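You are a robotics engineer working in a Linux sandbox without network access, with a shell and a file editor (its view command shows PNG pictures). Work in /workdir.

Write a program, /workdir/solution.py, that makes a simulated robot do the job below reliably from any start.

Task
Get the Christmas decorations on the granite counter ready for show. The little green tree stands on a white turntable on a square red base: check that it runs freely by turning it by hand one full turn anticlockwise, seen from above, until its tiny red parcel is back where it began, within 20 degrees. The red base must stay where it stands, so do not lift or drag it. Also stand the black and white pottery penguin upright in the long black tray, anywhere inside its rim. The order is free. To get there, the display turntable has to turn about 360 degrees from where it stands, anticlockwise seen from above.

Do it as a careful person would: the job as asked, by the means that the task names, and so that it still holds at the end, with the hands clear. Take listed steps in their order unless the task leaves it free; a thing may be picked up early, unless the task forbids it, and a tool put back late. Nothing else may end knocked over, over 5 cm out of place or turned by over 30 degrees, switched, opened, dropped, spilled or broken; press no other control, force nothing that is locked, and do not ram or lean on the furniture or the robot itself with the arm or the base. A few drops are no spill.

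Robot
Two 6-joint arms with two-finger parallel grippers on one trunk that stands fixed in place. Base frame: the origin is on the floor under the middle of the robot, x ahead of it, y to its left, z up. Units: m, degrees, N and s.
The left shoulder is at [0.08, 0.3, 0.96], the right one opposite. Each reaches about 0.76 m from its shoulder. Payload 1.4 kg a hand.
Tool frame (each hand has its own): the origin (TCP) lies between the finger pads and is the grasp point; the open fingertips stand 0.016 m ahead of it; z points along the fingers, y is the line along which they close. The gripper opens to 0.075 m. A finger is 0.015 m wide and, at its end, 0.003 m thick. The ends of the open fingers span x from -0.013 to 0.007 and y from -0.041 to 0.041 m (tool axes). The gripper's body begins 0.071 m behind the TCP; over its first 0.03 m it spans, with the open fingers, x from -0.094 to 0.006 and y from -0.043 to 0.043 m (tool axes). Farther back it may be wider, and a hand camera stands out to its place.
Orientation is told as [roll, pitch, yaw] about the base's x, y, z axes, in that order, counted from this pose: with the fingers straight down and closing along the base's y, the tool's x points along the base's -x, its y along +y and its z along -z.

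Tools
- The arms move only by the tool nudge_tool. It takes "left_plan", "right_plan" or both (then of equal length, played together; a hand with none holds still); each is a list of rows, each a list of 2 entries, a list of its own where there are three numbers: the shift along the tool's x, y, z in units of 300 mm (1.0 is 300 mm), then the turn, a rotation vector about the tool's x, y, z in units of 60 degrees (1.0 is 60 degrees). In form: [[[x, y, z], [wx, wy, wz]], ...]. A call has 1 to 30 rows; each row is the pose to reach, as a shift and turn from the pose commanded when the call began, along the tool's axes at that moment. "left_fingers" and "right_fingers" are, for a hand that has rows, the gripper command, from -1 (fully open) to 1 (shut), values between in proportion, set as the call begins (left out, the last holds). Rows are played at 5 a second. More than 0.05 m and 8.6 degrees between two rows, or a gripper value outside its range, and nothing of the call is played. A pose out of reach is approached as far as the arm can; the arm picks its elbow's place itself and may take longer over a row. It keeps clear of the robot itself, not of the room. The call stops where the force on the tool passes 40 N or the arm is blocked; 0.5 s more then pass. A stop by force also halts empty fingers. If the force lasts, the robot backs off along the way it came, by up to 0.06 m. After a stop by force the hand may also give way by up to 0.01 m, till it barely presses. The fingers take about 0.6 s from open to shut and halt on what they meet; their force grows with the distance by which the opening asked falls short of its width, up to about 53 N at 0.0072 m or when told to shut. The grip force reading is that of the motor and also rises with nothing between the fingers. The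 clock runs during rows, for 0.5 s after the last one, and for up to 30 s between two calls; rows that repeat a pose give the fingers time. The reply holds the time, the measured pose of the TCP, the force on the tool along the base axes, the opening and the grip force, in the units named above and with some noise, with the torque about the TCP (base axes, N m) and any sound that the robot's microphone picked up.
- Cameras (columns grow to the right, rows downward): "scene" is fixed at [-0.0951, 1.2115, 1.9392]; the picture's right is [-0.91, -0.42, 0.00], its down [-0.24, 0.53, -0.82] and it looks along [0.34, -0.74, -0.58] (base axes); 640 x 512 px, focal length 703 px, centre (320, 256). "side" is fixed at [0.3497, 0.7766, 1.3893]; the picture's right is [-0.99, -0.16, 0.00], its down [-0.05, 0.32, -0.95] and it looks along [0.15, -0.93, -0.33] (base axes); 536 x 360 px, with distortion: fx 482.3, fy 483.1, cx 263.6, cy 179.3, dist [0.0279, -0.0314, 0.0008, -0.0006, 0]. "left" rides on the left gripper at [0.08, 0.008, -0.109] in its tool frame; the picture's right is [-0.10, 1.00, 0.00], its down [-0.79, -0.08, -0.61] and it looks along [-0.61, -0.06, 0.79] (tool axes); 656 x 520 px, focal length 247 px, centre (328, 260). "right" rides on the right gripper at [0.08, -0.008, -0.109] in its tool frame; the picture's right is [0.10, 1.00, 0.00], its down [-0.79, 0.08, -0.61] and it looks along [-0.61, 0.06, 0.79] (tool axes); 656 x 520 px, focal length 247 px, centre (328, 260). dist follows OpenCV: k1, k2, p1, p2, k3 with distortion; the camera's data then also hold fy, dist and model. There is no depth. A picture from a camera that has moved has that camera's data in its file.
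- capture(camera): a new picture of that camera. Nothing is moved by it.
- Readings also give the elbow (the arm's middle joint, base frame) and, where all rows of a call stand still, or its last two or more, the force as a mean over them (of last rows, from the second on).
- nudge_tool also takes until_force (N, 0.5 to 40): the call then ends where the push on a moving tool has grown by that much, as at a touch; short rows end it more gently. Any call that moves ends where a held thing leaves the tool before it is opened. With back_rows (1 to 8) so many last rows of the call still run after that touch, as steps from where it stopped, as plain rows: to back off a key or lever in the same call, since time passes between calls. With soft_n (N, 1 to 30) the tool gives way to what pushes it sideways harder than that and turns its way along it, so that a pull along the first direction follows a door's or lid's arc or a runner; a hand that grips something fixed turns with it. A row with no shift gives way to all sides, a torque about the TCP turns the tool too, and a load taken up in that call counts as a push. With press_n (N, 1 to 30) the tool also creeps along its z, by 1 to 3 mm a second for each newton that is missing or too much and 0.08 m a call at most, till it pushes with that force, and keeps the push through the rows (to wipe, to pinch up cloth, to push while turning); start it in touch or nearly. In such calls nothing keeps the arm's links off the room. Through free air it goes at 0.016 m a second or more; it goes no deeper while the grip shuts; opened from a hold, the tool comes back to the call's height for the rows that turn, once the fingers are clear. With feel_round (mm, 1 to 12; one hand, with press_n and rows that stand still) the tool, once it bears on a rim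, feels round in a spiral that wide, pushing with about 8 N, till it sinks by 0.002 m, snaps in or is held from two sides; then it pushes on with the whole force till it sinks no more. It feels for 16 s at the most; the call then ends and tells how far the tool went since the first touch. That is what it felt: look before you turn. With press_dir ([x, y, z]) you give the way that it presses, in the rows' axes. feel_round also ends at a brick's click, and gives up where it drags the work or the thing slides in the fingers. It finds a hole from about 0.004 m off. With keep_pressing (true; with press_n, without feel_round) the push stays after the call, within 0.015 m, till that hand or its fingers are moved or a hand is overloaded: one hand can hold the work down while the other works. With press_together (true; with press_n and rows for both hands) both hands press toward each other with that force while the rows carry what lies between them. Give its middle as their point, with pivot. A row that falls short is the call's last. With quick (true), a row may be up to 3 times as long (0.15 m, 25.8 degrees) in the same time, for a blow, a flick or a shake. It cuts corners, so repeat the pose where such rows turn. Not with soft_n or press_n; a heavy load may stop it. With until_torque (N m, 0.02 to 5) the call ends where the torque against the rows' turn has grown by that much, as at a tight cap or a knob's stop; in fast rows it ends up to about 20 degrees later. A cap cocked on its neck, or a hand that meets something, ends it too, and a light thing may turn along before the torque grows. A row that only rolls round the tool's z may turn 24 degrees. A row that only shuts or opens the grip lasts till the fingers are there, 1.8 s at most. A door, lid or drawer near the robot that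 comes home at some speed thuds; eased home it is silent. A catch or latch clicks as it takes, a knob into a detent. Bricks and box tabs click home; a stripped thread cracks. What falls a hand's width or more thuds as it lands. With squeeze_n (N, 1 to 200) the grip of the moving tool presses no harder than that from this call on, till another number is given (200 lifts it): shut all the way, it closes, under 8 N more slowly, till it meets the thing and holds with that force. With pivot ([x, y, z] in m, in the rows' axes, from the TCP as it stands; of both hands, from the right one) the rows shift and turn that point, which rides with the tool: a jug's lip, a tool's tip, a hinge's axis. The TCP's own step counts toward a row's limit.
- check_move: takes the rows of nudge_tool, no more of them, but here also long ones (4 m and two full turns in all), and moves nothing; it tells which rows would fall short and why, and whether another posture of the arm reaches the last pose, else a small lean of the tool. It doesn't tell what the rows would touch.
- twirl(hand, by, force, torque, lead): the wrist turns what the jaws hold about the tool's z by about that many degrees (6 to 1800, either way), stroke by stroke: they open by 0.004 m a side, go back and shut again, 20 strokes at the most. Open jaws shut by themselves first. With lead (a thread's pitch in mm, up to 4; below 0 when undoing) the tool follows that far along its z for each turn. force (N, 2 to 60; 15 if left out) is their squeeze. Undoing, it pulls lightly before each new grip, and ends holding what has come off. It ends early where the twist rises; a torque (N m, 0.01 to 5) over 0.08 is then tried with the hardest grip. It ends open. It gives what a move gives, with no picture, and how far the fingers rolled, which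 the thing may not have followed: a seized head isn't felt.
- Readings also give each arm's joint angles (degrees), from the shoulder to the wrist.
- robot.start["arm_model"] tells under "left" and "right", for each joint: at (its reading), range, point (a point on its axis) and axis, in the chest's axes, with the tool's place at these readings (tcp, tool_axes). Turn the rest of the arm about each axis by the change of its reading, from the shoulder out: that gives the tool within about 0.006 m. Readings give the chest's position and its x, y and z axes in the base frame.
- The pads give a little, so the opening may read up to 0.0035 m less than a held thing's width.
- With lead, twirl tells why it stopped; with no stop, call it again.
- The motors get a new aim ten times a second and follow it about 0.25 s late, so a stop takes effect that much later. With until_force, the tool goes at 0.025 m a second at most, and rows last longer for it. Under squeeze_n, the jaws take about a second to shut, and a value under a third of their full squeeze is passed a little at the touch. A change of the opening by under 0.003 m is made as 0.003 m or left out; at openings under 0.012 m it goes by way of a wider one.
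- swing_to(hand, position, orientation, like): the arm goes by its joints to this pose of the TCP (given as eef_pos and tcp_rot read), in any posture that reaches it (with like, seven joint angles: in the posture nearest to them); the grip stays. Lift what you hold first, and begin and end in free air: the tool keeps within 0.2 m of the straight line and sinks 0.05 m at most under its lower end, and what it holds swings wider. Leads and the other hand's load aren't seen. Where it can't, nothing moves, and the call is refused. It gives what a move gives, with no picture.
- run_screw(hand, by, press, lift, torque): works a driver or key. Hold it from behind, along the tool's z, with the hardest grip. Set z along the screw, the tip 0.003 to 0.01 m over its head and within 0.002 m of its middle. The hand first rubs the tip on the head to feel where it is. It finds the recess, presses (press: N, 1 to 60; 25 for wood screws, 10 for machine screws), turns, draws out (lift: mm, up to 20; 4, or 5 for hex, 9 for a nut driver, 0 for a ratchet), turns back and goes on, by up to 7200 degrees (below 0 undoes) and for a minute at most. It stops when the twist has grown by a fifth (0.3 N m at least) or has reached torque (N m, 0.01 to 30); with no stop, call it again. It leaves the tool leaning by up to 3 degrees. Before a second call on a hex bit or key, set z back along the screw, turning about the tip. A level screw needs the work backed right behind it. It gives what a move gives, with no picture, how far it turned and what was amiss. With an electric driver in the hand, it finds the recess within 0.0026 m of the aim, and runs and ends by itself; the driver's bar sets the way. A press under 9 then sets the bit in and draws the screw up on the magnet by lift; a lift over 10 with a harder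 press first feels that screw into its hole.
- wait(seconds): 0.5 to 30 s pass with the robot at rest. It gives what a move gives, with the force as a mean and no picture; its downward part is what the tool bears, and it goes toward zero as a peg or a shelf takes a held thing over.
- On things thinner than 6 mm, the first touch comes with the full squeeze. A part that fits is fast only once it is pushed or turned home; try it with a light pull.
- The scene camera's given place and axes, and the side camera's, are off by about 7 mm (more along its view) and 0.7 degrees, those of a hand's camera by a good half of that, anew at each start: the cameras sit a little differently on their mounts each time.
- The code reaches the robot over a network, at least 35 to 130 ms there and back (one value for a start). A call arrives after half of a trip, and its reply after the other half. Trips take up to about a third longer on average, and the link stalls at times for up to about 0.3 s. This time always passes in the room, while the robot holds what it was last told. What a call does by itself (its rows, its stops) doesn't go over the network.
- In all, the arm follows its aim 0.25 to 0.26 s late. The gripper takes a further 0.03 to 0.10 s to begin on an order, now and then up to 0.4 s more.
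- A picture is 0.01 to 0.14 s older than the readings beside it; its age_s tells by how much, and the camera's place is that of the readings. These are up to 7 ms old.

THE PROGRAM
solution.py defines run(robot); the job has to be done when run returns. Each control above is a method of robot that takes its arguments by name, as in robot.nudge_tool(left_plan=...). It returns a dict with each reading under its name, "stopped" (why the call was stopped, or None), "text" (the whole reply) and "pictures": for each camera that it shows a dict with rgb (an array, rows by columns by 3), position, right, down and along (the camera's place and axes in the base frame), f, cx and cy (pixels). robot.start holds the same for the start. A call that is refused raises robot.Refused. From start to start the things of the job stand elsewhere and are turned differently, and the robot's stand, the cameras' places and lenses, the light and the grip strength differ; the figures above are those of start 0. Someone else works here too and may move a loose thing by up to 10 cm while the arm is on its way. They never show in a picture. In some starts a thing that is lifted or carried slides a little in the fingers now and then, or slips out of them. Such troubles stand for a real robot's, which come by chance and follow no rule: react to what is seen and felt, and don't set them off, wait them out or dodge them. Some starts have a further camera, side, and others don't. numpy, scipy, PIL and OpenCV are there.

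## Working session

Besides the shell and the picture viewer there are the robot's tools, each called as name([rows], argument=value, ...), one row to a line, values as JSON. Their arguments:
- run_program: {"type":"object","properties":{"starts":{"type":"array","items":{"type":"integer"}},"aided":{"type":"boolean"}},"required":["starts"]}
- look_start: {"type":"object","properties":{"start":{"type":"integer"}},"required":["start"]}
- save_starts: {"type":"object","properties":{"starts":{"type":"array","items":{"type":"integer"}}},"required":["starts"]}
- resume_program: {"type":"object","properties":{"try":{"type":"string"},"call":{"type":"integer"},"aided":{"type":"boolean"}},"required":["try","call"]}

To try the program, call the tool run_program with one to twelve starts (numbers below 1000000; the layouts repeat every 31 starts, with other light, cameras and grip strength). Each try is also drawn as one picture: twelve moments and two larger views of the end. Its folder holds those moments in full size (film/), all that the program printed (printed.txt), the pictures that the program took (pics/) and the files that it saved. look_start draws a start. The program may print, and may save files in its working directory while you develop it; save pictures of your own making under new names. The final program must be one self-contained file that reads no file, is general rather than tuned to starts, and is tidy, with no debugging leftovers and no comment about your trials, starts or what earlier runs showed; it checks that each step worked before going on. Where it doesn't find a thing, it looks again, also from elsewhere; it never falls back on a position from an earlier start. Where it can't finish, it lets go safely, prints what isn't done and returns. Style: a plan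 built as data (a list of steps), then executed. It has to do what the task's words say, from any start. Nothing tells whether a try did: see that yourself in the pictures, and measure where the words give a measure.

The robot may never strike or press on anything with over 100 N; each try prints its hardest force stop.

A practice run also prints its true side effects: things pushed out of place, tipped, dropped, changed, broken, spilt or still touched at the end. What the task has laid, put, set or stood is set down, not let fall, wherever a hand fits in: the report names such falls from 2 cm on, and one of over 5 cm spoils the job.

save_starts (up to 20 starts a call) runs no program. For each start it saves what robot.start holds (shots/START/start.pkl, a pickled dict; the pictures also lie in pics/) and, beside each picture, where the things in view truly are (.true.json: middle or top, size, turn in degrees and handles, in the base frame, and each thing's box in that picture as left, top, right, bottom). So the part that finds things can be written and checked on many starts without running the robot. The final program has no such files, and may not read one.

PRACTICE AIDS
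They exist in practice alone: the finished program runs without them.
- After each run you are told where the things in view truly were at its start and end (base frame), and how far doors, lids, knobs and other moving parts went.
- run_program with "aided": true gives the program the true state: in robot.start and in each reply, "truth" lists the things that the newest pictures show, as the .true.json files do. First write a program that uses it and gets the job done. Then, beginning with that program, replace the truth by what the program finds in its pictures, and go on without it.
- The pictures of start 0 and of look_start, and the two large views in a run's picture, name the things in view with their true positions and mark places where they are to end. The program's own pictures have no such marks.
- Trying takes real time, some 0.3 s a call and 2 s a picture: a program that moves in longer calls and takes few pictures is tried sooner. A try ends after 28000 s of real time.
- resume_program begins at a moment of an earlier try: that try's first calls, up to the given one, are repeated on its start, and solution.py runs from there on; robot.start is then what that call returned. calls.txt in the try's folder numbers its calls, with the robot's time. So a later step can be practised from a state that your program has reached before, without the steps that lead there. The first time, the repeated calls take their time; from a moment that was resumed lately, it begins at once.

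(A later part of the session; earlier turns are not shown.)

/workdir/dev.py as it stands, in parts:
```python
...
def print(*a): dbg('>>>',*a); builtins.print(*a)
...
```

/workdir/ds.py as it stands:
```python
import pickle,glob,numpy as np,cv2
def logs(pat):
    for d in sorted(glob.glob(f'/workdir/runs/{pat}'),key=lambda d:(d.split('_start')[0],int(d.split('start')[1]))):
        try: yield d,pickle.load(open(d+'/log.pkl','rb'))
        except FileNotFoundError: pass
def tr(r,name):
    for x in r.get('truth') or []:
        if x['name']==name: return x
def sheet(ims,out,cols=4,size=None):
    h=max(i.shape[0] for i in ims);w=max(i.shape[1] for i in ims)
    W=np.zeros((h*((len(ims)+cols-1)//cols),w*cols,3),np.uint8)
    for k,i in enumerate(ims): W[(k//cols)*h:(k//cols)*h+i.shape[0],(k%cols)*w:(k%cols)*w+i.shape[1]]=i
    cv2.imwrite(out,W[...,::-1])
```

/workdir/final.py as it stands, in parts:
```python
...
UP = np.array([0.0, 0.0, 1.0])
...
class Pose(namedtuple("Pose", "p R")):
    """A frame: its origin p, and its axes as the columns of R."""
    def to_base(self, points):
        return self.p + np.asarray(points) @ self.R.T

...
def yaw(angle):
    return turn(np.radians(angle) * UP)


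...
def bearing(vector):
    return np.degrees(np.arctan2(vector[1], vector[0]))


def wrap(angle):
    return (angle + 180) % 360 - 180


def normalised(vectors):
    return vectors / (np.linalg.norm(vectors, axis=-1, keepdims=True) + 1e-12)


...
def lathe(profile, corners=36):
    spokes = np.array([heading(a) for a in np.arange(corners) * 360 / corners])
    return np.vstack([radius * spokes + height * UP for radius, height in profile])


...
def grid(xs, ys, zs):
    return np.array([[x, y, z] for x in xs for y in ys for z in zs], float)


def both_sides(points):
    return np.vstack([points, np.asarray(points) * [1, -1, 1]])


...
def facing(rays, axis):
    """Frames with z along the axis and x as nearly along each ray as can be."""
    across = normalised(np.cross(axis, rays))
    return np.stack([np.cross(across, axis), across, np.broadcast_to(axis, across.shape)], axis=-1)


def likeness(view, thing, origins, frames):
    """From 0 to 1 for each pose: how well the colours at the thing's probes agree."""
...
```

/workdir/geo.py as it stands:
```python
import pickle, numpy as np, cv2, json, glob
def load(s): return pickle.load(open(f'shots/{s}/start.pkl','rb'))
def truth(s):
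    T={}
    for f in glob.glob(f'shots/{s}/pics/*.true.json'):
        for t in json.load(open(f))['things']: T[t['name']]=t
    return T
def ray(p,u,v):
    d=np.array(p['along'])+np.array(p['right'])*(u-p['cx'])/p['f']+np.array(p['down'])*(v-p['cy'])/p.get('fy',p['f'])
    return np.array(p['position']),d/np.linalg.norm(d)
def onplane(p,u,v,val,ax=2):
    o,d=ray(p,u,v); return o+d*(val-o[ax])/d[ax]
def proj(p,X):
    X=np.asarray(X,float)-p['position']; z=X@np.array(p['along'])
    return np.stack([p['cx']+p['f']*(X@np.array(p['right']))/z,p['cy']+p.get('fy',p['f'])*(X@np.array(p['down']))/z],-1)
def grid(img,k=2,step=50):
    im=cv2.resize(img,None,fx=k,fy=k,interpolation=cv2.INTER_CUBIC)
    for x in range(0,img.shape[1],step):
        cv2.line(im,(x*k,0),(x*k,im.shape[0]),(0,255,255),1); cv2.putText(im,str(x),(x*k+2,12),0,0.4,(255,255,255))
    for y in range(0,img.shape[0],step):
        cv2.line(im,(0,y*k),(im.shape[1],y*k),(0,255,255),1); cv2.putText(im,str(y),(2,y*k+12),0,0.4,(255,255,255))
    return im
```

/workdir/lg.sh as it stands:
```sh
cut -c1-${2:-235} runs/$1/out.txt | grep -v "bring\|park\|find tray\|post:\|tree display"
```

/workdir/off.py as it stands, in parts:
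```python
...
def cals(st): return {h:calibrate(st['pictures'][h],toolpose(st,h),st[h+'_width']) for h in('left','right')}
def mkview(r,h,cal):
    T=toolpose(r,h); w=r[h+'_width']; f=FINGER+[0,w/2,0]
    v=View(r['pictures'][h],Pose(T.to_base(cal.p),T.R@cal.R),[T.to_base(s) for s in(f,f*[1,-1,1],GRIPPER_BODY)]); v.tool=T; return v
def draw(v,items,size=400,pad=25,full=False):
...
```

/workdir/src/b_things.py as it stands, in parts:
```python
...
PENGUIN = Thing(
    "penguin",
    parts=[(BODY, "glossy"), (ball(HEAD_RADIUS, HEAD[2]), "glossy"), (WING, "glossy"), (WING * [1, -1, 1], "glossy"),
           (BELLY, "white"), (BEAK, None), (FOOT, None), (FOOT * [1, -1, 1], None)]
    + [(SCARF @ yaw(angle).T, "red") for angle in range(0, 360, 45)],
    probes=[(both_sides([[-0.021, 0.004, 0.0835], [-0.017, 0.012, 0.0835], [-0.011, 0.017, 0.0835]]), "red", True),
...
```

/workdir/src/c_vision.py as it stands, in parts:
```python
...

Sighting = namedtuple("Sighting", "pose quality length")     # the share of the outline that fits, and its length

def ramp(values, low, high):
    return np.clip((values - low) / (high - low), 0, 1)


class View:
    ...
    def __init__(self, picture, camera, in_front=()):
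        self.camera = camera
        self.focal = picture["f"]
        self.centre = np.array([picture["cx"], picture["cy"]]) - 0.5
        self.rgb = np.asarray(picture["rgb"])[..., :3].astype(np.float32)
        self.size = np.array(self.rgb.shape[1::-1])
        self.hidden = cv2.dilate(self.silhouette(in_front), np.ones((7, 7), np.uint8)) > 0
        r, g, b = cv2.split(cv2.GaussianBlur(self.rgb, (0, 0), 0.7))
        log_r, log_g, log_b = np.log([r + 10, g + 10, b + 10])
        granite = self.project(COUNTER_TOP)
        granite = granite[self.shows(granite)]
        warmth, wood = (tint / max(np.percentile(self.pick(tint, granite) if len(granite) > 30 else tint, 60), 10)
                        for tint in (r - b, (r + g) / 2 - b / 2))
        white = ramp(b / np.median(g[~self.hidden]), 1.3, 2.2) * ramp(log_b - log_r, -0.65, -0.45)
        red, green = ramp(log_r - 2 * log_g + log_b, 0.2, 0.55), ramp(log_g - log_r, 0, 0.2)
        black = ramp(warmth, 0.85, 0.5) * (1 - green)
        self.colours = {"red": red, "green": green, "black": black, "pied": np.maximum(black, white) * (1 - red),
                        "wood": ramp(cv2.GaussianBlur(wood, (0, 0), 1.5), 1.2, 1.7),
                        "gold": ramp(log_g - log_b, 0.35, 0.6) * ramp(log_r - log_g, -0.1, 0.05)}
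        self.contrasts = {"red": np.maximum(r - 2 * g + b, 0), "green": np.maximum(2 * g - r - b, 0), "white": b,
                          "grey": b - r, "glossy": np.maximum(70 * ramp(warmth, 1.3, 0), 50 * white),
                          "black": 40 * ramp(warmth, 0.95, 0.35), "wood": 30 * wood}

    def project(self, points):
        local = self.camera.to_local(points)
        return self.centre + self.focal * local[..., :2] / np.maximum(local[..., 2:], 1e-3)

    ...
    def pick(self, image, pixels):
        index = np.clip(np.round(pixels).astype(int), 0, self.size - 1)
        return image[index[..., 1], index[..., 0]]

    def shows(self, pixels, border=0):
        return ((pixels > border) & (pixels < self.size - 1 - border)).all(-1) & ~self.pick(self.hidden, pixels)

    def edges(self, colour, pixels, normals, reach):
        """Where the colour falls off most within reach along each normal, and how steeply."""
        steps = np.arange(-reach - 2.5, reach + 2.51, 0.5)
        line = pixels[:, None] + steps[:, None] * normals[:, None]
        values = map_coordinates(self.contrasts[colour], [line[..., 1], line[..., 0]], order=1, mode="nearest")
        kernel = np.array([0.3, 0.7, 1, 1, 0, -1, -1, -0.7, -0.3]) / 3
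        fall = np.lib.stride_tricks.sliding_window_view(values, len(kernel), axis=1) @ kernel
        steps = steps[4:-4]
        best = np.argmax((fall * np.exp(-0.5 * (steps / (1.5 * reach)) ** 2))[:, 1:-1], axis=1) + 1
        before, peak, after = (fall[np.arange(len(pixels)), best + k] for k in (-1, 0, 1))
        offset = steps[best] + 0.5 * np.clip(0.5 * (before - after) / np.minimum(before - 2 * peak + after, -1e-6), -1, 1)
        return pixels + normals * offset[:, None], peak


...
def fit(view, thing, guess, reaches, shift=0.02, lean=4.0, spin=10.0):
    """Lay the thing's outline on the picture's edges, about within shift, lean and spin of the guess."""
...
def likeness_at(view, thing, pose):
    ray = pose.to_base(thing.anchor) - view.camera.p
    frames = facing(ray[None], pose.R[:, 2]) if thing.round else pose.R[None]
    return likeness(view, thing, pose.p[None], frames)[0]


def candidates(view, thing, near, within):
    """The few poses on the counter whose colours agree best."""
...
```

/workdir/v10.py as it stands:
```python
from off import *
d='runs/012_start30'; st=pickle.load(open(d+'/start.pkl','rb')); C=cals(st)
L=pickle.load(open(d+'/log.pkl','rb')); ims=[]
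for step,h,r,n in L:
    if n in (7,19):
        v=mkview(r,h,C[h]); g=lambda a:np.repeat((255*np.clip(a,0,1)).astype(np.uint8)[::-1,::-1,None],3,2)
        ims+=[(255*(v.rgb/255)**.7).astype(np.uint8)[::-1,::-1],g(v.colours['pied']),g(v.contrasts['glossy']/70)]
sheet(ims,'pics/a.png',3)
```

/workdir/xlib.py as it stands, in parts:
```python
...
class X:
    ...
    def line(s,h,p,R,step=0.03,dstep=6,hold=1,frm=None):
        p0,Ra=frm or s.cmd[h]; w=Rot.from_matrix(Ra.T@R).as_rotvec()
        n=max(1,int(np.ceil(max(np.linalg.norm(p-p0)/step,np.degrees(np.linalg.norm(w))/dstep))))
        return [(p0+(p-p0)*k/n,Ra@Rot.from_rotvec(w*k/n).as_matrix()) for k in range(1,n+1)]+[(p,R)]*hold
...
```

```bash
cd /workdir && python v10.py && sh lg.sh 012_start30 200 | head -40; cat v8.py v5.py
```

```text
    find penguin: [ 0.6885 -0.1329  0.9153] tilt 1 q 0.79 l 0.87 yaw -100 head in tool [-135.9  -27.3  310. ] | true [0.67, -0.129, 0.994] 80.0 0
    GRASP right az 12 dip 22 short 0 gaps [0.012 0.008] slack 0.007 opening 0.0544 penguin [ 0.6711 -0.1355  0.9215] yaw 258 place [ 0.5505 -0.1613  0.9307] post [ 0.021  0.063 -0.   ]
    find penguin: [ 0.6889 -0.1328  0.9155] tilt 1 q 0.82 l 0.86 yaw -101 head in tool [-121.3  -37.7  301.6] | true [0.67, -0.129, 0.994] 80.0 0
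    GRASP right az 12 dip 22 short 0 gaps [0.012 0.008] slack 0.007 opening 0.0544 penguin [ 0.6722 -0.1344  0.9212] yaw 257 place [ 0.5503 -0.1605  0.9305] post [ 0.021  0.063 -0.   ]
#6 t=18.4 approach r at [ 0.5663 -0.1585  1.0845] dip 24 az 12 lag [-1.9  1.1  5.8] [ 0.4 -0.4 -0.2] F [-0.7, 0.3, 2.0] w 0.0545 g 0.1 el 92.1 
    find penguin: [ 0.6738 -0.1267  0.9259] tilt 3 q 0.67 l 0.54 yaw -101 head in tool [  7.2   3.6 128.5] | true [0.67, -0.129, 0.994] 80.0 0
#8 t=22.3 approach r at [ 0.6182 -0.1425  1.0534] dip 24 az 12 lag [-4.7 -0.2 -0.3] [ 0.1  0.4 -0.4] F [-4.7, -1.3, -1.0] w 0.0545 g 0.0 el 81.6 
    follow penguin: NONE | true [0.709, -0.215, 0.994] 83.0 0
    find penguin: NONE | true [0.709, -0.215, 0.994] 83.0 0
>>> Approach: the penguin is no longer where it stood.
#10 t=24.0 withdraw/let_go r at [ 0.6182 -0.1426  1.0535] dip 24 az 12 lag [-4.7 -0.3 -0.2] [ 0.1  0.4 -0.4] F [-5.3, -1.1, -1.6] w 0.0545 g 0.0 el 81.6 
#11 t=26.2 withdraw/let_go r at [ 0.5554 -0.1582  1.1067] dip 24 az 13 lag [ 3.7 -0.   0.3] [ 0.3 -0.4 -0. ] F [3.9, 0.8, 1.0] w 0.0545 g 0.1 el 89.5 
    find penguin: [ 0.727  -0.2233  0.9126] tilt 3 q 0.85 l 0.52 yaw -102 head in tool [-151.2 -125.4  325.6] | true [0.709, -0.215, 0.994] 83.0 0
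    GRASP right az 0 dip 22 short 0 gaps [0.023 0.008] slack 0.007 opening 0.0544 penguin [ 0.7092 -0.2229  0.9196] yaw 254 place [ 0.5494 -0.1954  0.9306] post [-0.017  0.15   0.003]
    find penguin: [ 0.7303 -0.2253  0.9121] tilt 1 q 0.82 l 0.54 yaw -105 head in tool [-138.5 -123.2  322. ] | true [0.709, -0.215, 0.994] 83.0 0
    GRASP right az 0 dip 22 short 0 gaps [0.023 0.008] slack 0.007 opening 0.0544 penguin [ 0.7084 -0.2251  0.9192] yaw 254 place [ 0.5496 -0.1969  0.9304] post [-0.016  0.15   0.003]
#18 t=47.8 approach r at [ 0.5987 -0.2273  1.0773] dip 25 az 1 lag [-3.9 -0.2  0.2] [0.1 0.3 0.1] F [-2.0, 0.5, -0.7] w 0.054 g 0.0 el 86.8 
    find penguin: [ 0.7782 -0.1998  0.9144] tilt 5 q 0.42 l 0.27 yaw -87 head in tool [-21.2  20.9 196.5] | true [0.709, -0.215, 0.994] 83.0 0
>>> Approach: the penguin is no longer where it stood.
#20 t=51.3 withdraw/let_go r at [ 0.5988 -0.2274  1.0773] dip 25 az 1 lag [-3.8 -0.3  0.2] [0.1 0.3 0.1] F [-2.6, -0.3, -0.4] w 0.054 g 0.2 el 86.8 
#21 t=53.6 withdraw/let_go r at [ 0.5326 -0.2283  1.1306] dip 24 az 1 lag [ 2.8 -0.8  0.4] [ 0.  -0.4  0.4] F [2.7, 0.1, 1.2] w 0.054 g 0.0 el 91.2 
    find penguin: [ 0.7203 -0.2223  0.9136] tilt 4 q 0.89 l 0.48 yaw 91 head in tool [-146.9 -125.7  322.3] | true [0.709, -0.215, 0.994] 83.0 0
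    GRASP right az 0 dip 22 short 0 gaps [0.023 0.008] slack 0.007 opening 0.0544 penguin [ 0.7085 -0.222   0.9192] yaw 84 place [ 0.549  -0.1949  0.9306] post [-0.017  0.149  0.002]
    find penguin: [ 0.7202 -0.2258  0.9147] tilt 2 q 0.81 l 0.56 yaw -104 head in tool [-134.3 -121.   315.5] | true [0.709, -0.215, 0.994] 83.0 0
    GRASP right az 0 dip 22 short 0 gaps [0.023 0.008] slack 0.007 opening 0.0544 penguin [ 0.7095 -0.2257  0.9186] yaw 254 place [ 0.5497 -0.1972  0.9302] post [-0.016  0.15   0.002]
#28 t=73.6 approach r at [ 0.5985 -0.2261  1.0741] dip 25 az 1 lag [-5.4  1.6 -2.5] [0.1 0.9 0.2] F [-4.7, 0.5, -2.2] w 0.0545 g 0.1 el 86.5 
    find penguin: [ 0.821  -0.1798  0.9117] tilt 9 q 0.48 l 0.16 yaw -22 head in tool [-38.9  29.  229.6] | true [0.709, -0.215, 0.994] 83.0 0
>>> Approach: the penguin is no longer where it stood.
#30 t=77.5 withdraw/let_go r at [ 0.5987 -0.2262  1.0744] dip 25 az 1 lag [-5.2  1.5 -2.2] [0.1 0.9 0.2] F [-4.3, 0.3, -2.1] w 0.0545 g 0.0 el 86.4 
#31 t=79.8 withdraw/let_go r at [ 0.5342 -0.2279  1.1298] dip 24 az 0 lag [3.1 0.2 0. ] [-0.  -0.4  0.1] F [2.2, -0.2, 0.4] w 0.0545 g 0.0 el 90.9 
>>> Not done: stand the penguin in the tray.
from off import *
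from v5 import V,vw
from multiprocessing import Pool
import geo
def door(s):
    T=geo.truth(s)
    return np.array(T['near cupboard left door']['centre'][:2])-[.493,.448] if 'near cupboard left door' in T else np.array(T['left stocking holder']['centre'][:2])-[.245,-.49]
def one(i):
    o=V[i]; v=vw(o); t0=time.process_time(); p=find(v,PENGUIN); dt=time.process_time()-t0
    if p is None: return f"{o['tag'][:16]} d {o['d']:.2f} NONE"
    s=f"{o['tag'][:16]:16} d {o['d']:.2f} rel {o['rel']:4.0f} dyaw {wrap(bearing(p.R[:,0])-o['T']['yaw']+90):4.0f} q {fit(v,PENGUIN,p,(2,)).quality:.2f} l {likeness_at(v,PENGUIN,p):.2f} head {p.to_base(HEAD)} t {dt:.1f}"
    if o['d']>.3:
        t=find(v,TRAY); q=find(v,POST)
        if t is not None:
            so=standing_on(v,p,t,0); s+=f" dr {1000*(np.linalg.norm(p.p-v.camera.p)-np.linalg.norm(so.p-v.camera.p)):.0f}"
            if q is None: s+=' POST NONE'
            else:
                n=int(o['tag'].split('start')[1].split('#')[0]); s+=f" post err {(1000*((q.p-so.p)[:2]-(door(n)+[.686,-.0675]-o['T']['centre'][:2]))).round()} q {fit(v,POST,q,(2,)).quality:.2f} l {likeness_at(v,POST,q):.2f} dz {1000*t.to_local(q.p)[2]:.0f}"
    return s
if __name__=='__main__':
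    with Pool(8) as P: R=P.map(one,range(len(V)))
    open('/tmp/v8.txt','w').write('\n'.join(R))
from off import *
V=pickle.load(open('pviews.pkl','rb'))
def vw(o): return mkview(dict(o['r'],pictures={o['h']:o['pic']}),o['h'],Pose(*o['cal']))
def rectify(o):
    v=vw(o); p=Pose(*o['pose']); F=Pose(p.p,facing(normalised((p.p-v.camera.p)*[1,1,0])[None],p.R[:,2])[0])
    k=.0002; y=-(np.arange(500)-250)*k; z=.13-np.arange(720)*k
    X=F.to_base(np.stack(np.broadcast_arrays(0,y[None,:],z[:,None]),-1)); uv=v.project(X).astype(np.float32)
    im=cv2.remap(v.rgb,uv[...,0],uv[...,1],cv2.INTER_CUBIC); im=(255*(np.clip(im,0,255)/255)**.6).astype(np.uint8)
    for a in range(0,500,50):
        for b in range(0,720,50): cv2.circle(im,(a,b),1,(0,255,255),-1)
    for b in range(0,720,50): cv2.putText(im,str(130-b//5),(2,b+4),0,.4,(0,255,255))
    e=F.to_local(v.camera.p); cv2.putText(im,f"{o['tag']} rel {o['rel']:.0f} cam {e[0]:.3f} {e[2]:.3f}",(30,714),0,.5,(255,255,0)); return im
if __name__=='__main__':
    pick=[]
    for want in (-4,-88,96,152):
        c=[o for o in V if o['d']<.25]; pick.append(min(c,key=lambda o:abs(o['rel']-want)+200*abs(o['d']-.17)))
    sheet([rectify(o) for o in pick],'pics/v5.png',4)
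```

View /workdir/pics/a.png

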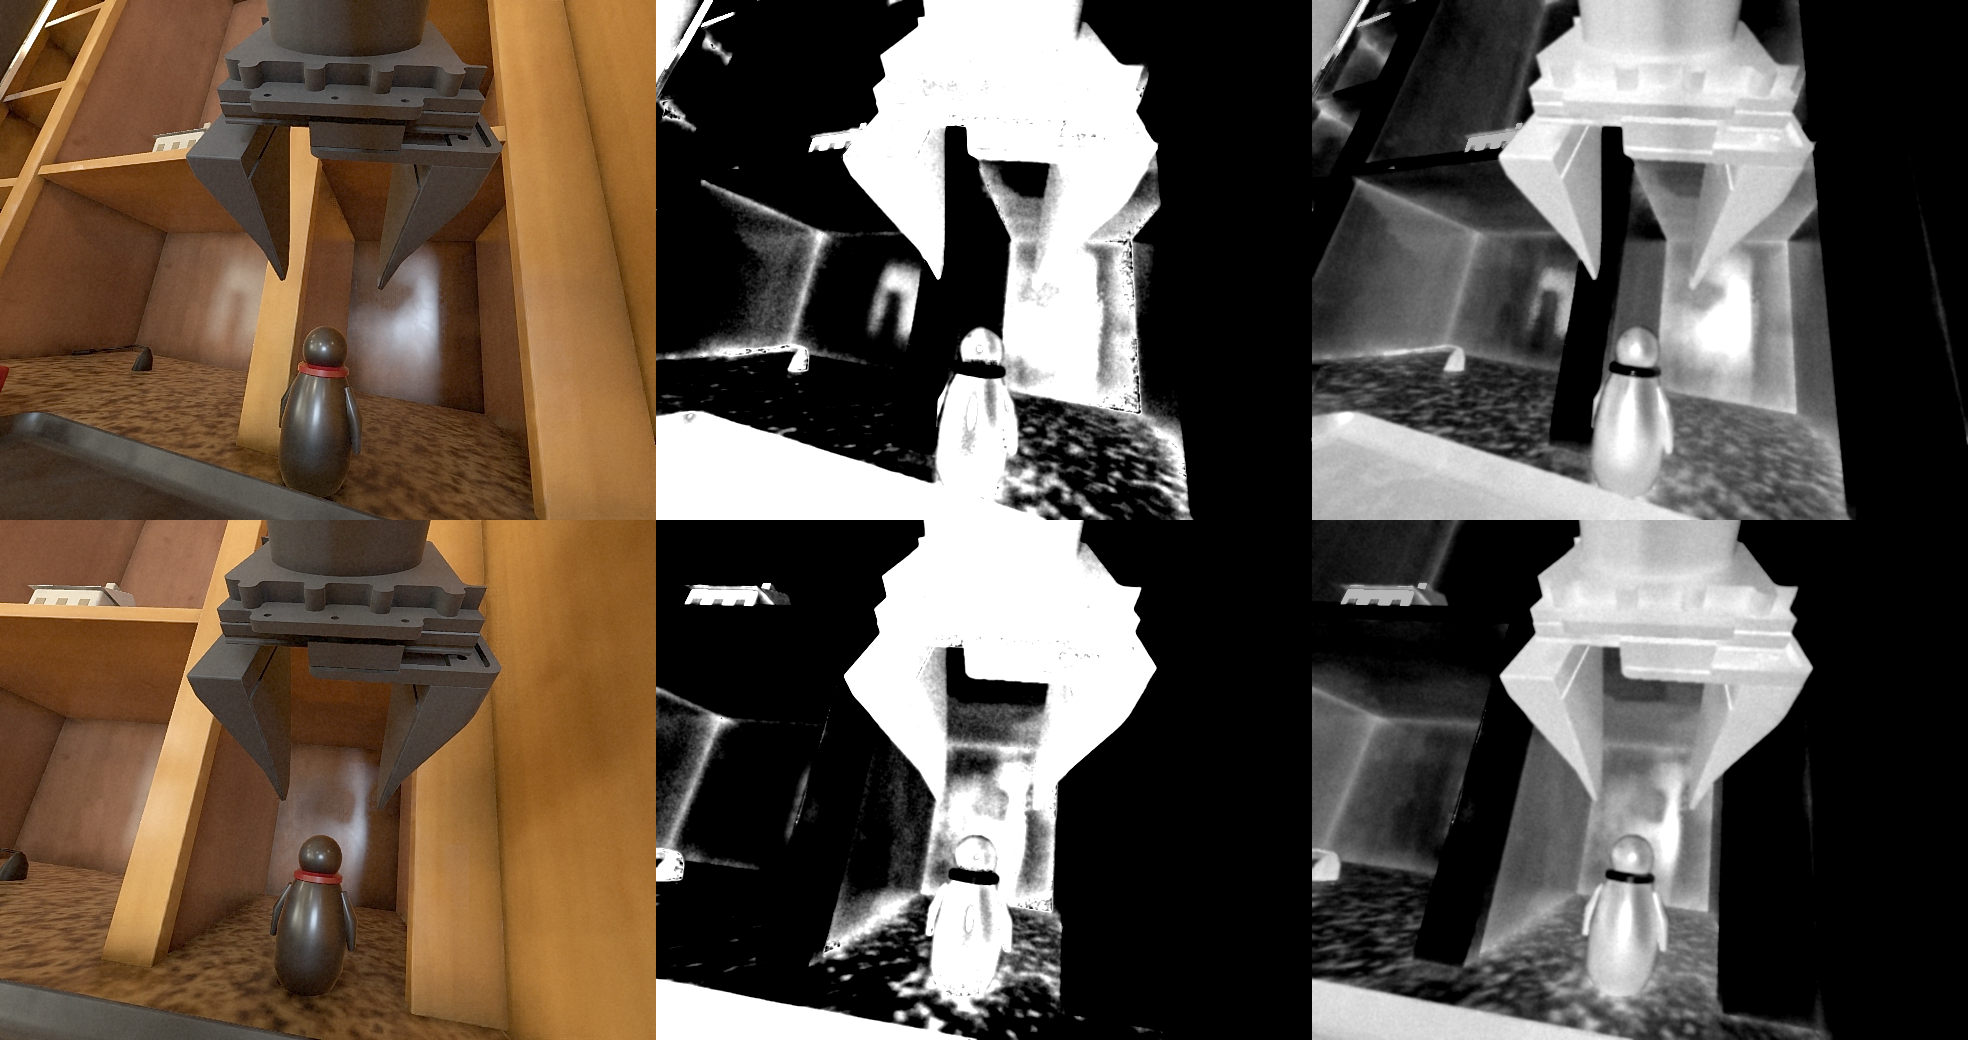

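```bash
cd /workdir && cp -r src src_v4 && cat > v11.py <<'EOF'
from off import *
import glob,os,re
out=[]
for d in sorted(glob.glob('runs/01[0-9]_*')):
    if not os.path.exists(d+'/log.pkl'): continue
    st=pickle.load(open(d+'/start.pkl','rb')); C=cals(st); L=pickle.load(open(d+'/log.pkl','rb'))
    for step,h,r,n in L:
        if not any(k in step for k in('approach','reach_head','survey','check_tray')): continue
        T=[t for t in r.get('truth') or [] if t['name']=='pottery penguin']
        if not T: continue
        out.append(dict(tag=f"{os.path.basename(d)}#{n}",step=step.split('/')[0],h=h,cal=tuple(C[h]),T=T[0],pic=r['pictures'][h],r={k:r[k] for k in (h+'_eef_pos',h+'_tcp_rot',h+'_width')}))
pickle.dump(out,open('pviews2.pkl','wb')); print(len(out))
EOF
python v11.py; python - <<'EOF'
import sys; sys.path.insert(0,'/workdir')
from off import *
V=pickle.load(open('pviews2.pkl','rb'))
o=[o for o in V if o['tag']=='012_start30#19'][0]
im=o['pic']['rgb'][::-1,::-1]
np.set_printoptions(linewidth=250)
for row in (333,400):
    print(im[row,280:360:3].T)
print(np.median(im[...,1]))
EOF
```

```text
152
[[ 90  93  96  98 102  95 111  45  55  91  84  69  73  64  64  67  53  46  38  32  37 125 128 133 132 129 110]
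 [ 66  66  74  75  78  71  87  37  50  88  79  65  68  63  61  55  36  30  23  15  16 111 117 123 127 129 111]
 [ 53  55  62  64  68  61  78  31  46  78  69  55  61  62  59  45  23  17  11   7   9 115 120 129 134 138 117]]
[[ 52  34  39  46  85 120 103  97  71  77 115 189 137  74  59  56  50  44  41  36  22  18  34  63  39  39  51]
 [ 27  21  29  41  82 117  98  92  70  78 124 207 148  71  45  38  32  25  23  19  11   9  30  62  29  18  23]
 [ 14  10  22  38  75 107  86  80  64  78 136 224 161  69  38  26  16  11  11  10   3   4  25  64  24   7   5]]
54.0
```

```bash
cd /workdir && python - <<'EOF'
import re
s=open('src/c_vision.py').read()
s=s.replace('''        self.colours = {"red": red, "green": green, "black": black, "pied": np.maximum(black, white) * (1 - red),
''','''        self.colours = {"red": red, "green": green, "black": black, "white": white, "pied": np.maximum(black, white) * (1 - red),
''')
s=s.replace('''        self.contrasts = {"red": np.maximum(r - 2 * g + b, 0), "green": np.maximum(2 * g - r - b, 0), "white": b,
                          "grey": b - r, "glossy": np.maximum(70 * ramp(warmth, 1.3, 0), 50 * white),
                          "black": 40 * ramp(warmth, 0.95, 0.35), "wood": 30 * wood}
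''','''        self.contrasts = {"red": [np.maximum(r - 2 * g + b, 0)], "green": [np.maximum(2 * g - r - b, 0)], "white": [b],
                          "grey": [b - r], "black": [40 * ramp(warmth, 0.95, 0.35)], "wood": [30 * wood],
                          "glossy": [np.maximum(70 * ramp(warmth, 1.3, 0), 50 * white), -DARK * log_r]}
''')
s=s.replace('''        values = map_coordinates(self.contrasts[colour], [line[..., 1], line[..., 0]], order=1, mode="nearest")
''','''        values = [map_coordinates(image, [line[..., 1], line[..., 0]], order=1, mode="nearest") for image in self.contrasts[colour]]
''')
s=s.replace('''len(kernel), axis=1) @ kernel
''','''len(kernel), axis=-1).dot(kernel).max(0)
''')
s=s.replace('''        fall = np.lib''','''        fall = np.lib''')
s=s.replace('Sighting = namedtuple','DARK = 25\nSighting = namedtuple')
open('src/c_vision.py','w').write(s)
EOF
cat > v12.py <<'EOF'
import off
from off import *
from multiprocessing import Pool
V=[dict(o,step='old') for o in pickle.load(open('pviews.pkl','rb'))[::2]]+pickle.load(open('pviews2.pkl','rb'))
def vw(o): return mkview(dict(o['r'],pictures={o['h']:o['pic']}),o['h'],Pose(*o['cal']))
WAIST=lathe([(0.0305,0.03),(0.031,0.042),(0.029,0.054)],24)
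def belly(v,p):
    P=p.to_base(WAIST); n=normalised((WAIST*[1,1,0])@p.R.T); c=(n*normalised(v.camera.p-P)).sum(1); uv=v.project(P)
    w=np.maximum(c,0)*v.shows(uv); a=np.abs(np.degrees(np.arctan2(WAIST[:,1],WAIST[:,0])))
    white=v.pick(v.colours['white'],uv); return [(w*white*(a<25)).sum(),(w*(a<25)).sum(),(w*white*(a>40)).sum(),(w*(a>40)).sum()]
def one(i):
    o=V[i]; v=vw(o); out=[]
    for k,pose in enumerate(candidates(v,PENGUIN,UP,np.inf)):
        for spin in range(0,360,30):
            s=fit(v,PENGUIN,Pose(pose.p,pose.R@yaw(spin)),(10,7,5,3,2),spin=15)
            out.append(dict(k=k,p=s.pose.p,R=s.pose.R,q=s.quality,len=s.length,l=likeness_at(v,PENGUIN,s.pose),b=belly(v,s.pose)))
    return dict(tag=o['tag'],step=o['step'],T=o['T'],cam=v.camera.p,S=out)
if __name__=='__main__':
    off.DARK=float(sys.argv[1])
    with Pool(2) as P: R=P.map(one,range(len(V)))
    pickle.dump(R,open(f'/tmp/v12_{sys.argv[1]}.pkl','wb'))
EOF
export OMP_NUM_THREADS=1; time python v12.py 25
```

```text
real	3m54.492s
user	7m34.391s
sys	0m4.284s
```

```bash
cd /workdir && export OMP_NUM_THREADS=1; time python v12.py 0; cat > v13.py <<'EOF'
from off import *
def ev(R,score,verbose=False):
    E=[];none=0;far=0
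    for o in R:
        S=[s for s in o['S'] if s['q']>.4 and s['l']>.15]
        c=np.array(o['T']['centre']); 
        if not S:
            none+=1
            if verbose: print(o['tag'],o['step'],'NONE',[ (round(s['q'],2),round(s['l'],2)) for s in o['S'][:12:3]])
            continue
        s=max(S,key=score); dy=wrap(bearing(s['R'][:,0])-o['T']['yaw']+90); rel=wrap(o['T']['yaw']-90-bearing(o['cam']-c))
        e=np.linalg.norm((s['p']-c)[:2])
        if e>.04: far+=1
        if verbose and (e>.04 or abs(dy)>30): print(o['tag'],o['step'],f"d {np.linalg.norm(o['cam']-c):.2f} err {e:.3f} rel {rel:.0f} dyaw {dy:.0f} q {s['q']:.2f} l {s['l']:.2f} b {np.round(s['b'],1)}")
        E.append(abs(dy))
    E=np.array(E); print('none',none,'far',far,'yaw>20',(E>20).sum(),'>45',(E>45).sum(),'>120',(E>120).sum(),'of',len(E))
def agree(s): a,b,c,d=s['b']; return (a+d-c)/(b+d+1e-9)
if __name__=='__main__':
  for n in sys.argv[1:]:
    R=pickle.load(open(f'/tmp/v12_{n}.pkl','rb')); print(n)
    ev(R,lambda s:s['len']*s['q']**2*s['l'])
    ev(R,lambda s:s['len']*s['q']**4*s['l'])
    ev(R,lambda s:s['q']**2*s['l'])
    for k in (1,2,4): ev(R,lambda s:s['len']*s['q']**2*s['l']*agree(s)**k)
EOF
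python v13.py 0 25
```

```text
0
none 15 far 9 yaw>20 37 >45 28 >120 22 of 218
none 15 far 9 yaw>20 35 >45 25 >120 21 of 218
none 15 far 8 yaw>20 47 >45 33 >120 25 of 218
none 15 far 8 yaw>20 30 >45 23 >120 16 of 218
none 15 far 9 yaw>20 33 >45 26 >120 16 of 218
none 15 far 9 yaw>20 37 >45 28 >120 20 of 218
25
none 15 far 9 yaw>20 38 >45 29 >120 22 of 218
none 15 far 9 yaw>20 36 >45 26 >120 18 of 218
none 15 far 7 yaw>20 55 >45 42 >120 32 of 218
none 15 far 8 yaw>20 34 >45 22 >120 11 of 218
none 15 far 9 yaw>20 37 >45 25 >120 13 of 218
none 15 far 10 yaw>20 41 >45 30 >120 16 of 218
real	4m4.761s
user	7m43.475s
sys	0m2.995s
```

```bash
cd /workdir && python - <<'EOF'
from v13 import *
R=pickle.load(open('/tmp/v12_25.pkl','rb'))
ev(R,lambda s:s['len']*s['q']**2*s['l']*agree(s),True)
EOF
```

```text
004_start8#{'left': (array([0.33, 0.25, 1.13]), array([[-0.7142,  0.4226,  0.558 ],
       [ 0.333 ,  0.9063, -0.2602],
       [-0.6157,  0.    , -0.788 ]])), 'right': (array([ 0.6196, -0.1141,  1.07  ]), array([[-0.3246, -0.3153,  0.8918],
       [-0.1078,  0.949 ,  0.2963],
       [-0.9397,  0.    , -0.342 ]]))} old d 0.21 err 0.008 rel 121 dyaw 111 q 0.84 l 0.74 b [ 0.   0.   4.5 19. ]
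004_start14#{'left': (array([0.33, 0.25, 1.13]), array([[-0.7142,  0.4226,  0.558 ],
       [ 0.333 ,  0.9063, -0.2602],
       [-0.6157,  0.    , -0.788 ]])), 'right': (array([ 0.5792, -0.0338,  1.09  ]), array([[-0.4178, -0.4563,  0.7857],
       [-0.2142,  0.8898,  0.4029],
       [-0.8829,  0.    , -0.4695]]))} old d 0.27 err 0.016 rel 133 dyaw 100 q 0.88 l 0.56 b [ 0.   0.   4.7 19.3]
004_start20#{'left': (array([0.33, 0.25, 1.13]), array([[-0.7142,  0.4226,  0.558 ],
       [ 0.333 ,  0.9063, -0.2602],
       [-0.6157,  0.    , -0.788 ]])), 'right': (array([ 0.5732, -0.1613,  1.09  ]), array([[-0.4532, -0.2609,  0.8524],
       [-0.1225,  0.9654,  0.2304],
       [-0.8829, -0.    , -0.4695]]))} old d 0.27 err 0.007 rel 119 dyaw 112 q 0.95 l 0.90 b [ 0.   0.   1.6 19.3]
004_start30#{'left': (array([0.33, 0.25, 1.13]), array([[-0.7142,  0.4226,  0.558 ],
       [ 0.333 ,  0.9063, -0.2602],
       [-0.6157,  0.    , -0.788 ]])), 'right': (array([ 0.5545, -0.1614,  1.09  ]), array([[-0.452 , -0.2699,  0.8502],
       [-0.1267,  0.9629,  0.2383],
       [-0.8829,  0.    , -0.4695]]))} old d 0.27 err 0.003 rel 153 dyaw -77 q 0.79 l 0.68 b [ 0.1  1.3  2.5 16.5]
006_start16#510 old d 0.55 err 0.032 rel 46 dyaw -140 q 0.91 l 0.78 b [ 0.   0.4  2.2 19.1]
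006_start16#534 old d 0.14 err 0.005 rel 117 dyaw 128 q 0.74 l 0.63 b [ 0.   0.   3.2 18.7]
008_start16#50 old d 0.55 err 0.026 rel 46 dyaw -165 q 0.91 l 0.71 b [ 0.   0.   1.9 20.3]
008_start16#64 old d 0.60 err 0.038 rel 40 dyaw 175 q 0.90 l 0.35 b [ 0.   0.   1.3 20.8]
009_start10#71 old d 0.13 err 0.005 rel -137 dyaw 57 q 0.70 l 0.78 b [ 0.5  0.7  2.9 16.2]
009_start10#87 old d 0.42 err 0.007 rel -163 dyaw -75 q 0.80 l 0.87 b [ 0.   0.   0.  19.2]
009_start25#88 old d 0.40 err 0.005 rel -111 dyaw -125 q 0.86 l 0.88 b [ 0.   0.   0.4 19.1]
009_start26#79 old d 0.61 err 0.041 rel -85 dyaw 4 q 1.00 l 0.90 b [ 0.9  1.5  0.3 17.9]
011_start16#35 survey NONE [(np.float64(0.23), np.float64(0.1)), (np.float64(0.19), np.float64(0.1)), (np.float64(0.19), np.float64(0.1)), (np.float64(0.2), np.float64(0.11))]
011_start16#37 survey NONE [(np.float64(0.23), np.float64(0.16)), (np.float64(0.2), np.float64(0.23)), (np.float64(0.15), np.float64(0.13)), (np.float64(0.24), np.float64(0.13))]
011_start16#39 survey NONE [(np.float64(0.18), np.float64(0.13)), (np.float64(0.18), np.float64(0.09)), (np.float64(0.14), np.float64(0.08)), (np.float64(0.17), np.float64(0.13))]
011_start16#43 survey NONE [(np.float64(0.25), np.float64(0.18)), (np.float64(0.25), np.float64(0.21)), (np.float64(0.3), np.float64(0.23)), (np.float64(0.29), np.float64(0.19))]
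011_start16#45 survey NONE [(np.float64(0.23), np.float64(0.25)), (np.float64(0.31), np.float64(0.28)), (np.float64(0.26), np.float64(0.31)), (np.float64(0.26), np.float64(0.26))]
011_start16#47 survey NONE [(np.float64(0.24), np.float64(0.17)), (np.float64(0.37), np.float64(0.2)), (np.float64(0.26), np.float64(0.18)), (np.float64(0.35), np.float64(0.17))]
011_start16#52 survey NONE [(np.float64(0.21), np.float64(0.2)), (np.float64(0.21), np.float64(0.13)), (np.float64(0.2), np.float64(0.24)), (np.float64(0.19), np.float64(0.18))]
011_start16#54 survey NONE [(np.float64(0.16), np.float64(0.12)), (np.float64(0.23), np.float64(0.1)), (np.float64(0.16), np.float64(0.04)), (np.float64(0.18), np.float64(0.07))]
011_start16#56 survey NONE [(np.float64(0.2), np.float64(0.22)), (np.float64(0.22), np.float64(0.21)), (np.float64(0.13), np.float64(0.15)), (np.float64(0.25), np.float64(0.13))]
011_start16#60 survey NONE []
011_start16#62 survey NONE [(np.float64(0.16), np.float64(0.08)), (np.float64(0.13), np.float64(0.05)), (np.float64(0.11), np.float64(0.11)), (np.float64(0.2), np.float64(0.03))]
011_start16#64 survey NONE []
012_start10#13 reach_head d 0.13 err 0.004 rel -91 dyaw -30 q 0.77 l 0.70 b [ 0.   0.   2.  18.3]
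012_start10#30 approach d 0.24 err 0.010 rel -119 dyaw -152 q 0.95 l 0.84 b [ 0.   0.4  3.8 18.1]
012_start10#32 approach d 0.18 err 0.006 rel -118 dyaw -143 q 0.91 l 0.51 b [ 0.   0.   3.  18.6]
012_start10#43 survey d 0.47 err 0.034 rel -115 dyaw -117 q 0.94 l 0.92 b [ 0.   0.   0.9 20.2]
012_start10#45 approach d 0.23 err 0.011 rel -100 dyaw -171 q 0.97 l 0.92 b [ 0.   0.4  1.2 18.1]
012_start10#47 approach d 0.18 err 0.009 rel -99 dyaw -31 q 0.91 l 0.87 b [ 0.   0.   1.7 19.1]
012_start13#9 approach d 0.24 err 0.177 rel 4 dyaw 40 q 0.45 l 0.27 b [ 5.6  6.1  4.9 11.2]
012_start16#3 survey d 0.55 err 0.024 rel 46 dyaw -163 q 0.89 l 0.75 b [ 0.   0.   1.9 20.4]
012_start16#28 check_tray d 0.41 err 0.010 rel 112 dyaw 154 q 0.79 l 0.90 b [ 0.   0.3  0.8 17.7]
012_start21#13 survey NONE []
012_start21#15 survey d 0.56 err 0.038 rel 97 dyaw 140 q 0.98 l 0.92 b [ 0.   0.   0.  20.5]
012_start21#19 survey NONE []
012_start25#15 survey d 0.55 err 0.043 rel -112 dyaw -9 q 0.86 l 0.44 b [ 0.   0.   1.3 20.8]
012_start25#42 check_tray d 0.40 err 0.004 rel -114 dyaw -119 q 0.79 l 0.94 b [ 0.   0.   0.9 18.9]
012_start26#3 survey d 0.55 err 0.111 rel -88 dyaw 6 q 0.72 l 0.73 b [ 0.4  1.4  0.4 17.8]
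012_start26#18 survey d 0.54 err 0.103 rel -88 dyaw 5 q 0.79 l 0.74 b [ 0.5  1.2  0.5 18. ]
012_start26#24 survey d 0.54 err 0.059 rel -88 dyaw 2 q 0.89 l 0.78 b [ 0.8  0.9  0.6 18.5]
012_start30#7 approach d 0.25 err 0.003 rel 155 dyaw 81 q 0.88 l 0.55 b [ 0.   0.   2.2 19.7]
012_start30#9 approach NONE [(np.float64(0.19), np.float64(0.1)), (np.float64(0.39), np.float64(0.12)), (np.float64(0.33), np.float64(0.17)), (np.float64(0.34), np.float64(0.13))]
012_start30#19 approach d 0.25 err 0.136 rel 169 dyaw -102 q 0.55 l 0.21 b [ 1.9  2.7  0.7 15.3]
012_start30#29 approach d 0.25 err 0.124 rel 169 dyaw -103 q 0.48 l 0.17 b [ 2.2  2.9  0.4 15.4]
none 15 far 8 yaw>20 34 >45 22 >120 11 of 218
```

```bash
cd /workdir && cat > v14.py <<'EOF'
import off
from v12 import *
def groups(v,p):
    ray=p.to_base(PENGUIN.anchor)-v.camera.p; F=facing(ray[None],p.R[:,2])
    return np.round([likeness(v,PENGUIN._replace(probes=[g]),p.p[None],F)[0] for g in PENGUIN.probes],2)
ims=[]
for o in V:
    if o['tag'] in('012_start30#19','012_start30#29','012_start13#9','012_start30#9','012_start26#3','012_start25#15'):
        v=vw(o); print(o['tag'],o['T']['centre'])
        C=candidates(v,PENGUIN,UP,np.inf)
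        for p in C: print('  cand',p.p,groups(v,p))
        C=candidates(v,PENGUIN,np.array(o['T']['centre']),-.01)
        for p in C[:1]:
            s=fit(v,PENGUIN,Pose(p.p,yaw(o['T']['yaw']-90)),(10,7,5,3,2)); print('  near',p.p,groups(v,p),'fit',s.pose.p,s.quality,groups(v,s.pose))
            ims.append(draw(v,[(PENGUIN,s.pose)]))
        if not C: ims.append(draw(v,[],full=True))
sheet(ims,'pics/a.png',3)
EOF
python v14.py
```

```text
012_start13#9 [0.721, 0.054, 0.994]
  cand [0.9361 0.0713 0.9065] [1.   0.79 1.   1.   0.52]
  cand [0.9794 0.0722 0.8981] [1.   0.63 0.93 1.   0.66]
  cand [0.8966 0.0707 0.9115] [1.   0.81 0.96 1.   0.46]
  near [0.7361 0.0617 0.93  ] [1.   1.   0.99 1.   0.26] fit [0.7284 0.0574 0.93  ] 0.9388646288209607 [1.   0.97 1.   0.98 0.25]
012_start25#15 [0.764, -0.088, 0.994]
  cand [ 0.8917 -0.0615  0.889 ] [1.   0.88 0.65 0.99 0.56]
  cand [ 0.9227 -0.0545  0.8791] [1.   0.83 0.64 0.99 0.56]
  cand [ 0.8622 -0.0682  0.8984] [0.94 0.88 0.65 0.98 0.56]
  near [ 0.7807 -0.0819  0.9236] [0.98 0.77 0.48 0.99 0.56] fit [ 0.7736 -0.0806  0.9243] 0.9545454545454546 [0.98 0.77 0.48 0.98 0.56]
012_start26#3 [0.738, -0.011, 0.994]
  cand [0.9456 0.0463 0.9221] [1.   0.99 1.   0.94 0.82]
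  cand [0.8818 0.0231 0.9312] [0.99 1.   1.   0.96 0.72]
  cand [0.9134 0.0348 0.9295] [1.   1.   1.   0.9  0.74]
  near [ 0.7734 -0.0155  0.957 ] [0.88 1.   0.97 0.93 0.65] fit [ 0.7665 -0.0198  0.9601] 0.9649122807017544 [1.   1.   0.88 0.92 0.65]
012_start30#9 [0.709, -0.215, 0.994]
  cand [ 0.7905 -0.2469  0.9212] [0.87 0.92 0.96 0.95 0.4 ]
  cand [ 0.7513 -0.2407  0.9224] [0.66 0.9  0.93 1.   0.43]
  cand [ 0.6658 -0.2172  0.9325] [0.67 1.   0.9  0.95 0.4 ]
  near [ 0.7401 -0.2363  0.9231] [0.66 0.83 0.95 0.99 0.4 ] fit [ 0.722  -0.2307  0.9249] 0.20100502512562815 [0.4  0.83 0.91 1.   0.21]
012_start30#19 [0.709, -0.215, 0.994]
  cand [ 0.8168 -0.1998  0.9153] [1.   0.83 1.   1.   0.42]
  cand [ 0.7855 -0.2005  0.9175] [0.99 0.83 1.   1.   0.41]
  cand [ 0.8501 -0.1907  0.9099] [1.   0.83 0.97 1.   0.36]
  near [ 0.7444 -0.2049  0.9221] [0.85 0.83 0.99 1.   0.3 ] fit [ 0.709  -0.2134  0.9278] 0.8411764705882353 [0.99 1.   0.9  0.92 0.13]
012_start30#29 [0.709, -0.215, 0.994]
  cand [ 0.7854 -0.2034  0.9168] [0.98 0.83 1.   0.99 0.46]
  cand [ 0.8162 -0.1977  0.9143] [0.99 0.83 1.   1.   0.42]
  cand [ 0.8508 -0.197   0.9122] [1.   0.83 1.   1.   0.36]
  near [ 0.7443 -0.2026  0.9246] [0.83 0.83 0.89 1.   0.29] fit [ 0.709  -0.2139  0.9277] 0.8571428571428571 [1.   1.   0.91 0.92 0.12]
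```

View /workdir/pics/a.png

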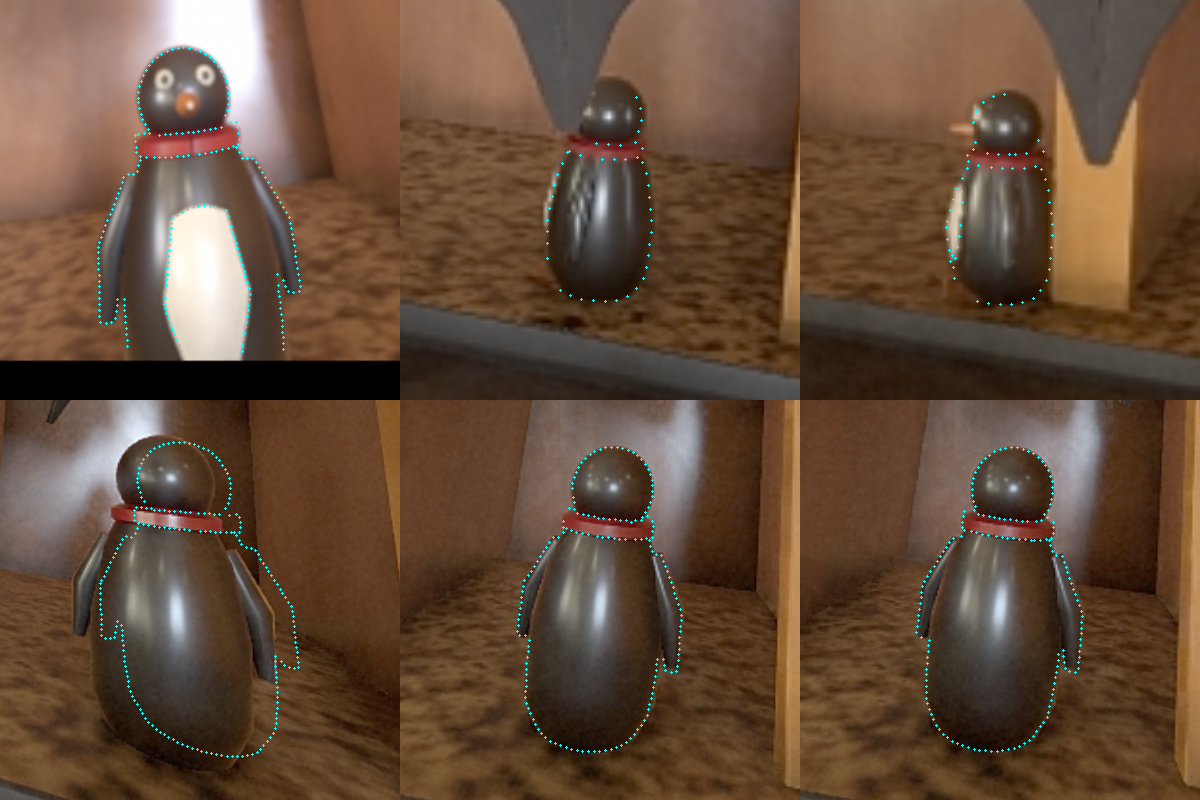

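```bash
cd /workdir && cat > v15.py <<'EOF'
import off
from v12 import *
from v13 import agree
R=pickle.load(open('/tmp/v12_25.pkl','rb'))
scarf=both_sides([[-0.021, 0.004, 0.0835], [-0.017, 0.012, 0.0835], [-0.011, 0.017, 0.0835]])
scarf2=both_sides([[-0.021, 0.004, 0.0835], [-0.017, 0.012, 0.0835], [-0.011, 0.017, 0.0835], [-0.006, 0.0195, 0.0845]])
P=PENGUIN.probes
around=both_sides([[0, 0.028, 0.1], [0, 0.021, 0.12], [0, 0.004, 0.131], [0, 0.035, 0.085]])
around2=both_sides([[0, 0.028, 0.1], [0, 0.021, 0.12], [0, 0.004, 0.131], [0, 0.035, 0.085],[0,0.046,0.06],[0,0.04,0.015]])
ud=(both_sides([[-0.022, 0.01, 0.071], [-0.016, 0.006, 0.098]]), "red", False)
VAR={'old':P,
 'a':[(scarf2,'red',True),(both_sides([[0,.025,.0845],[0,.028,.0845]]),'red',False),ud,P[2],P[3],(around2,'pied',False)],
 'b':[(scarf,'red',True),(both_sides([[0,.026,.0845],[0,.029,.0845]]),'red',False),ud,P[2],P[3],(around2,'pied',False)],
 'c':[(scarf2,'red',True),(np.vstack([both_sides([[0,.025,.0845],[0,.028,.0845]]),ud[0]]),'red',False),P[2],P[3],(around2,'pied',False)],
 'd':[(scarf2,'red',True),(both_sides([[0,.025,.0845],[0,.028,.0845]]),'red',False),ud,P[2],(grid([0], [-0.023, 0, 0.023], [0.015, 0.035, 0.05]), "pied", True),(around2,'pied',False)],
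}
def one(i):
    o=V[i]; S=[s for s in R[i]['S'] if s['q']>.6 and np.linalg.norm((s['p']-o['T']['centre'])[:2])<.045]
    if o['T'].get('tilt',0)>10: return None
    v=vw(o)
    if S: s=max(S,key=lambda s:s['q']**2*s['len']*agree(s)); ref=Pose(s['p'],s['R'])
    else:
        C=candidates(v,PENGUIN,np.array(o['T']['centre']),-.01)
        if not C: return None
        s=fit(v,PENGUIN,Pose(C[0].p,yaw(o['T']['yaw']-90)),(10,7,5,3,2))
        if s.quality<.6: return None
        ref=s.pose
    out={}
    for k,pr in VAR.items():
        th=PENGUIN._replace(probes=pr); C=candidates(v,th,UP,np.inf); d=np.linalg.norm(ref.p-v.camera.p)
        e=[np.linalg.norm(c.p-ref.p)/d for c in C] or [9]
        out[k]=(e[0],min(e),likeness_at(v,th,ref))
    return o['tag'][:18],out
with Pool(2) as Q: E=[e for e in Q.map(one,range(len(V))) if e]
for k in VAR:
    A=np.array([e[1][k] for e in E]); print(k,len(A),'first',np.percentile(A[:,0],[50,90,97,100]).round(2),'best',np.percentile(A[:,1],[50,90,97,100]).round(2),'like',np.percentile(A[:,2],[0,2,10,50]).round(2),[e[0] for e in E if e[1][k][1]>.15])
EOF
OMP_NUM_THREADS=1 python v15.py
```

```text
old 218 first [0.13 0.27 0.34 0.79] best [0.04 0.1  0.16 0.64] like [0.1  0.25 0.37 0.65] ['006_start11#530', '009_start26#85', '011_start16#9', '012_start13#9', '012_start16#9', '012_start16#11', '012_start26#3', '012_start26#18', '012_start30#19', '012_start30#29']
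a 218 first [0.05 0.22 0.29 0.37] best [0.03 0.06 0.09 0.15] like [0.2  0.25 0.4  0.63] ['012_start5#23']
b 218 first [0.06 0.19 0.26 0.37] best [0.04 0.08 0.11 0.16] like [0.2  0.26 0.39 0.63] ['006_start11#530']
c 218 first [0.06 0.22 0.31 0.44] best [0.04 0.07 0.08 0.15] like [0.2  0.3  0.4  0.63] ['012_start5#23']
d 218 first [0.05 0.22 0.31 0.37] best [0.03 0.06 0.09 0.15] like [0.2  0.25 0.37 0.62] ['012_start5#23']
```

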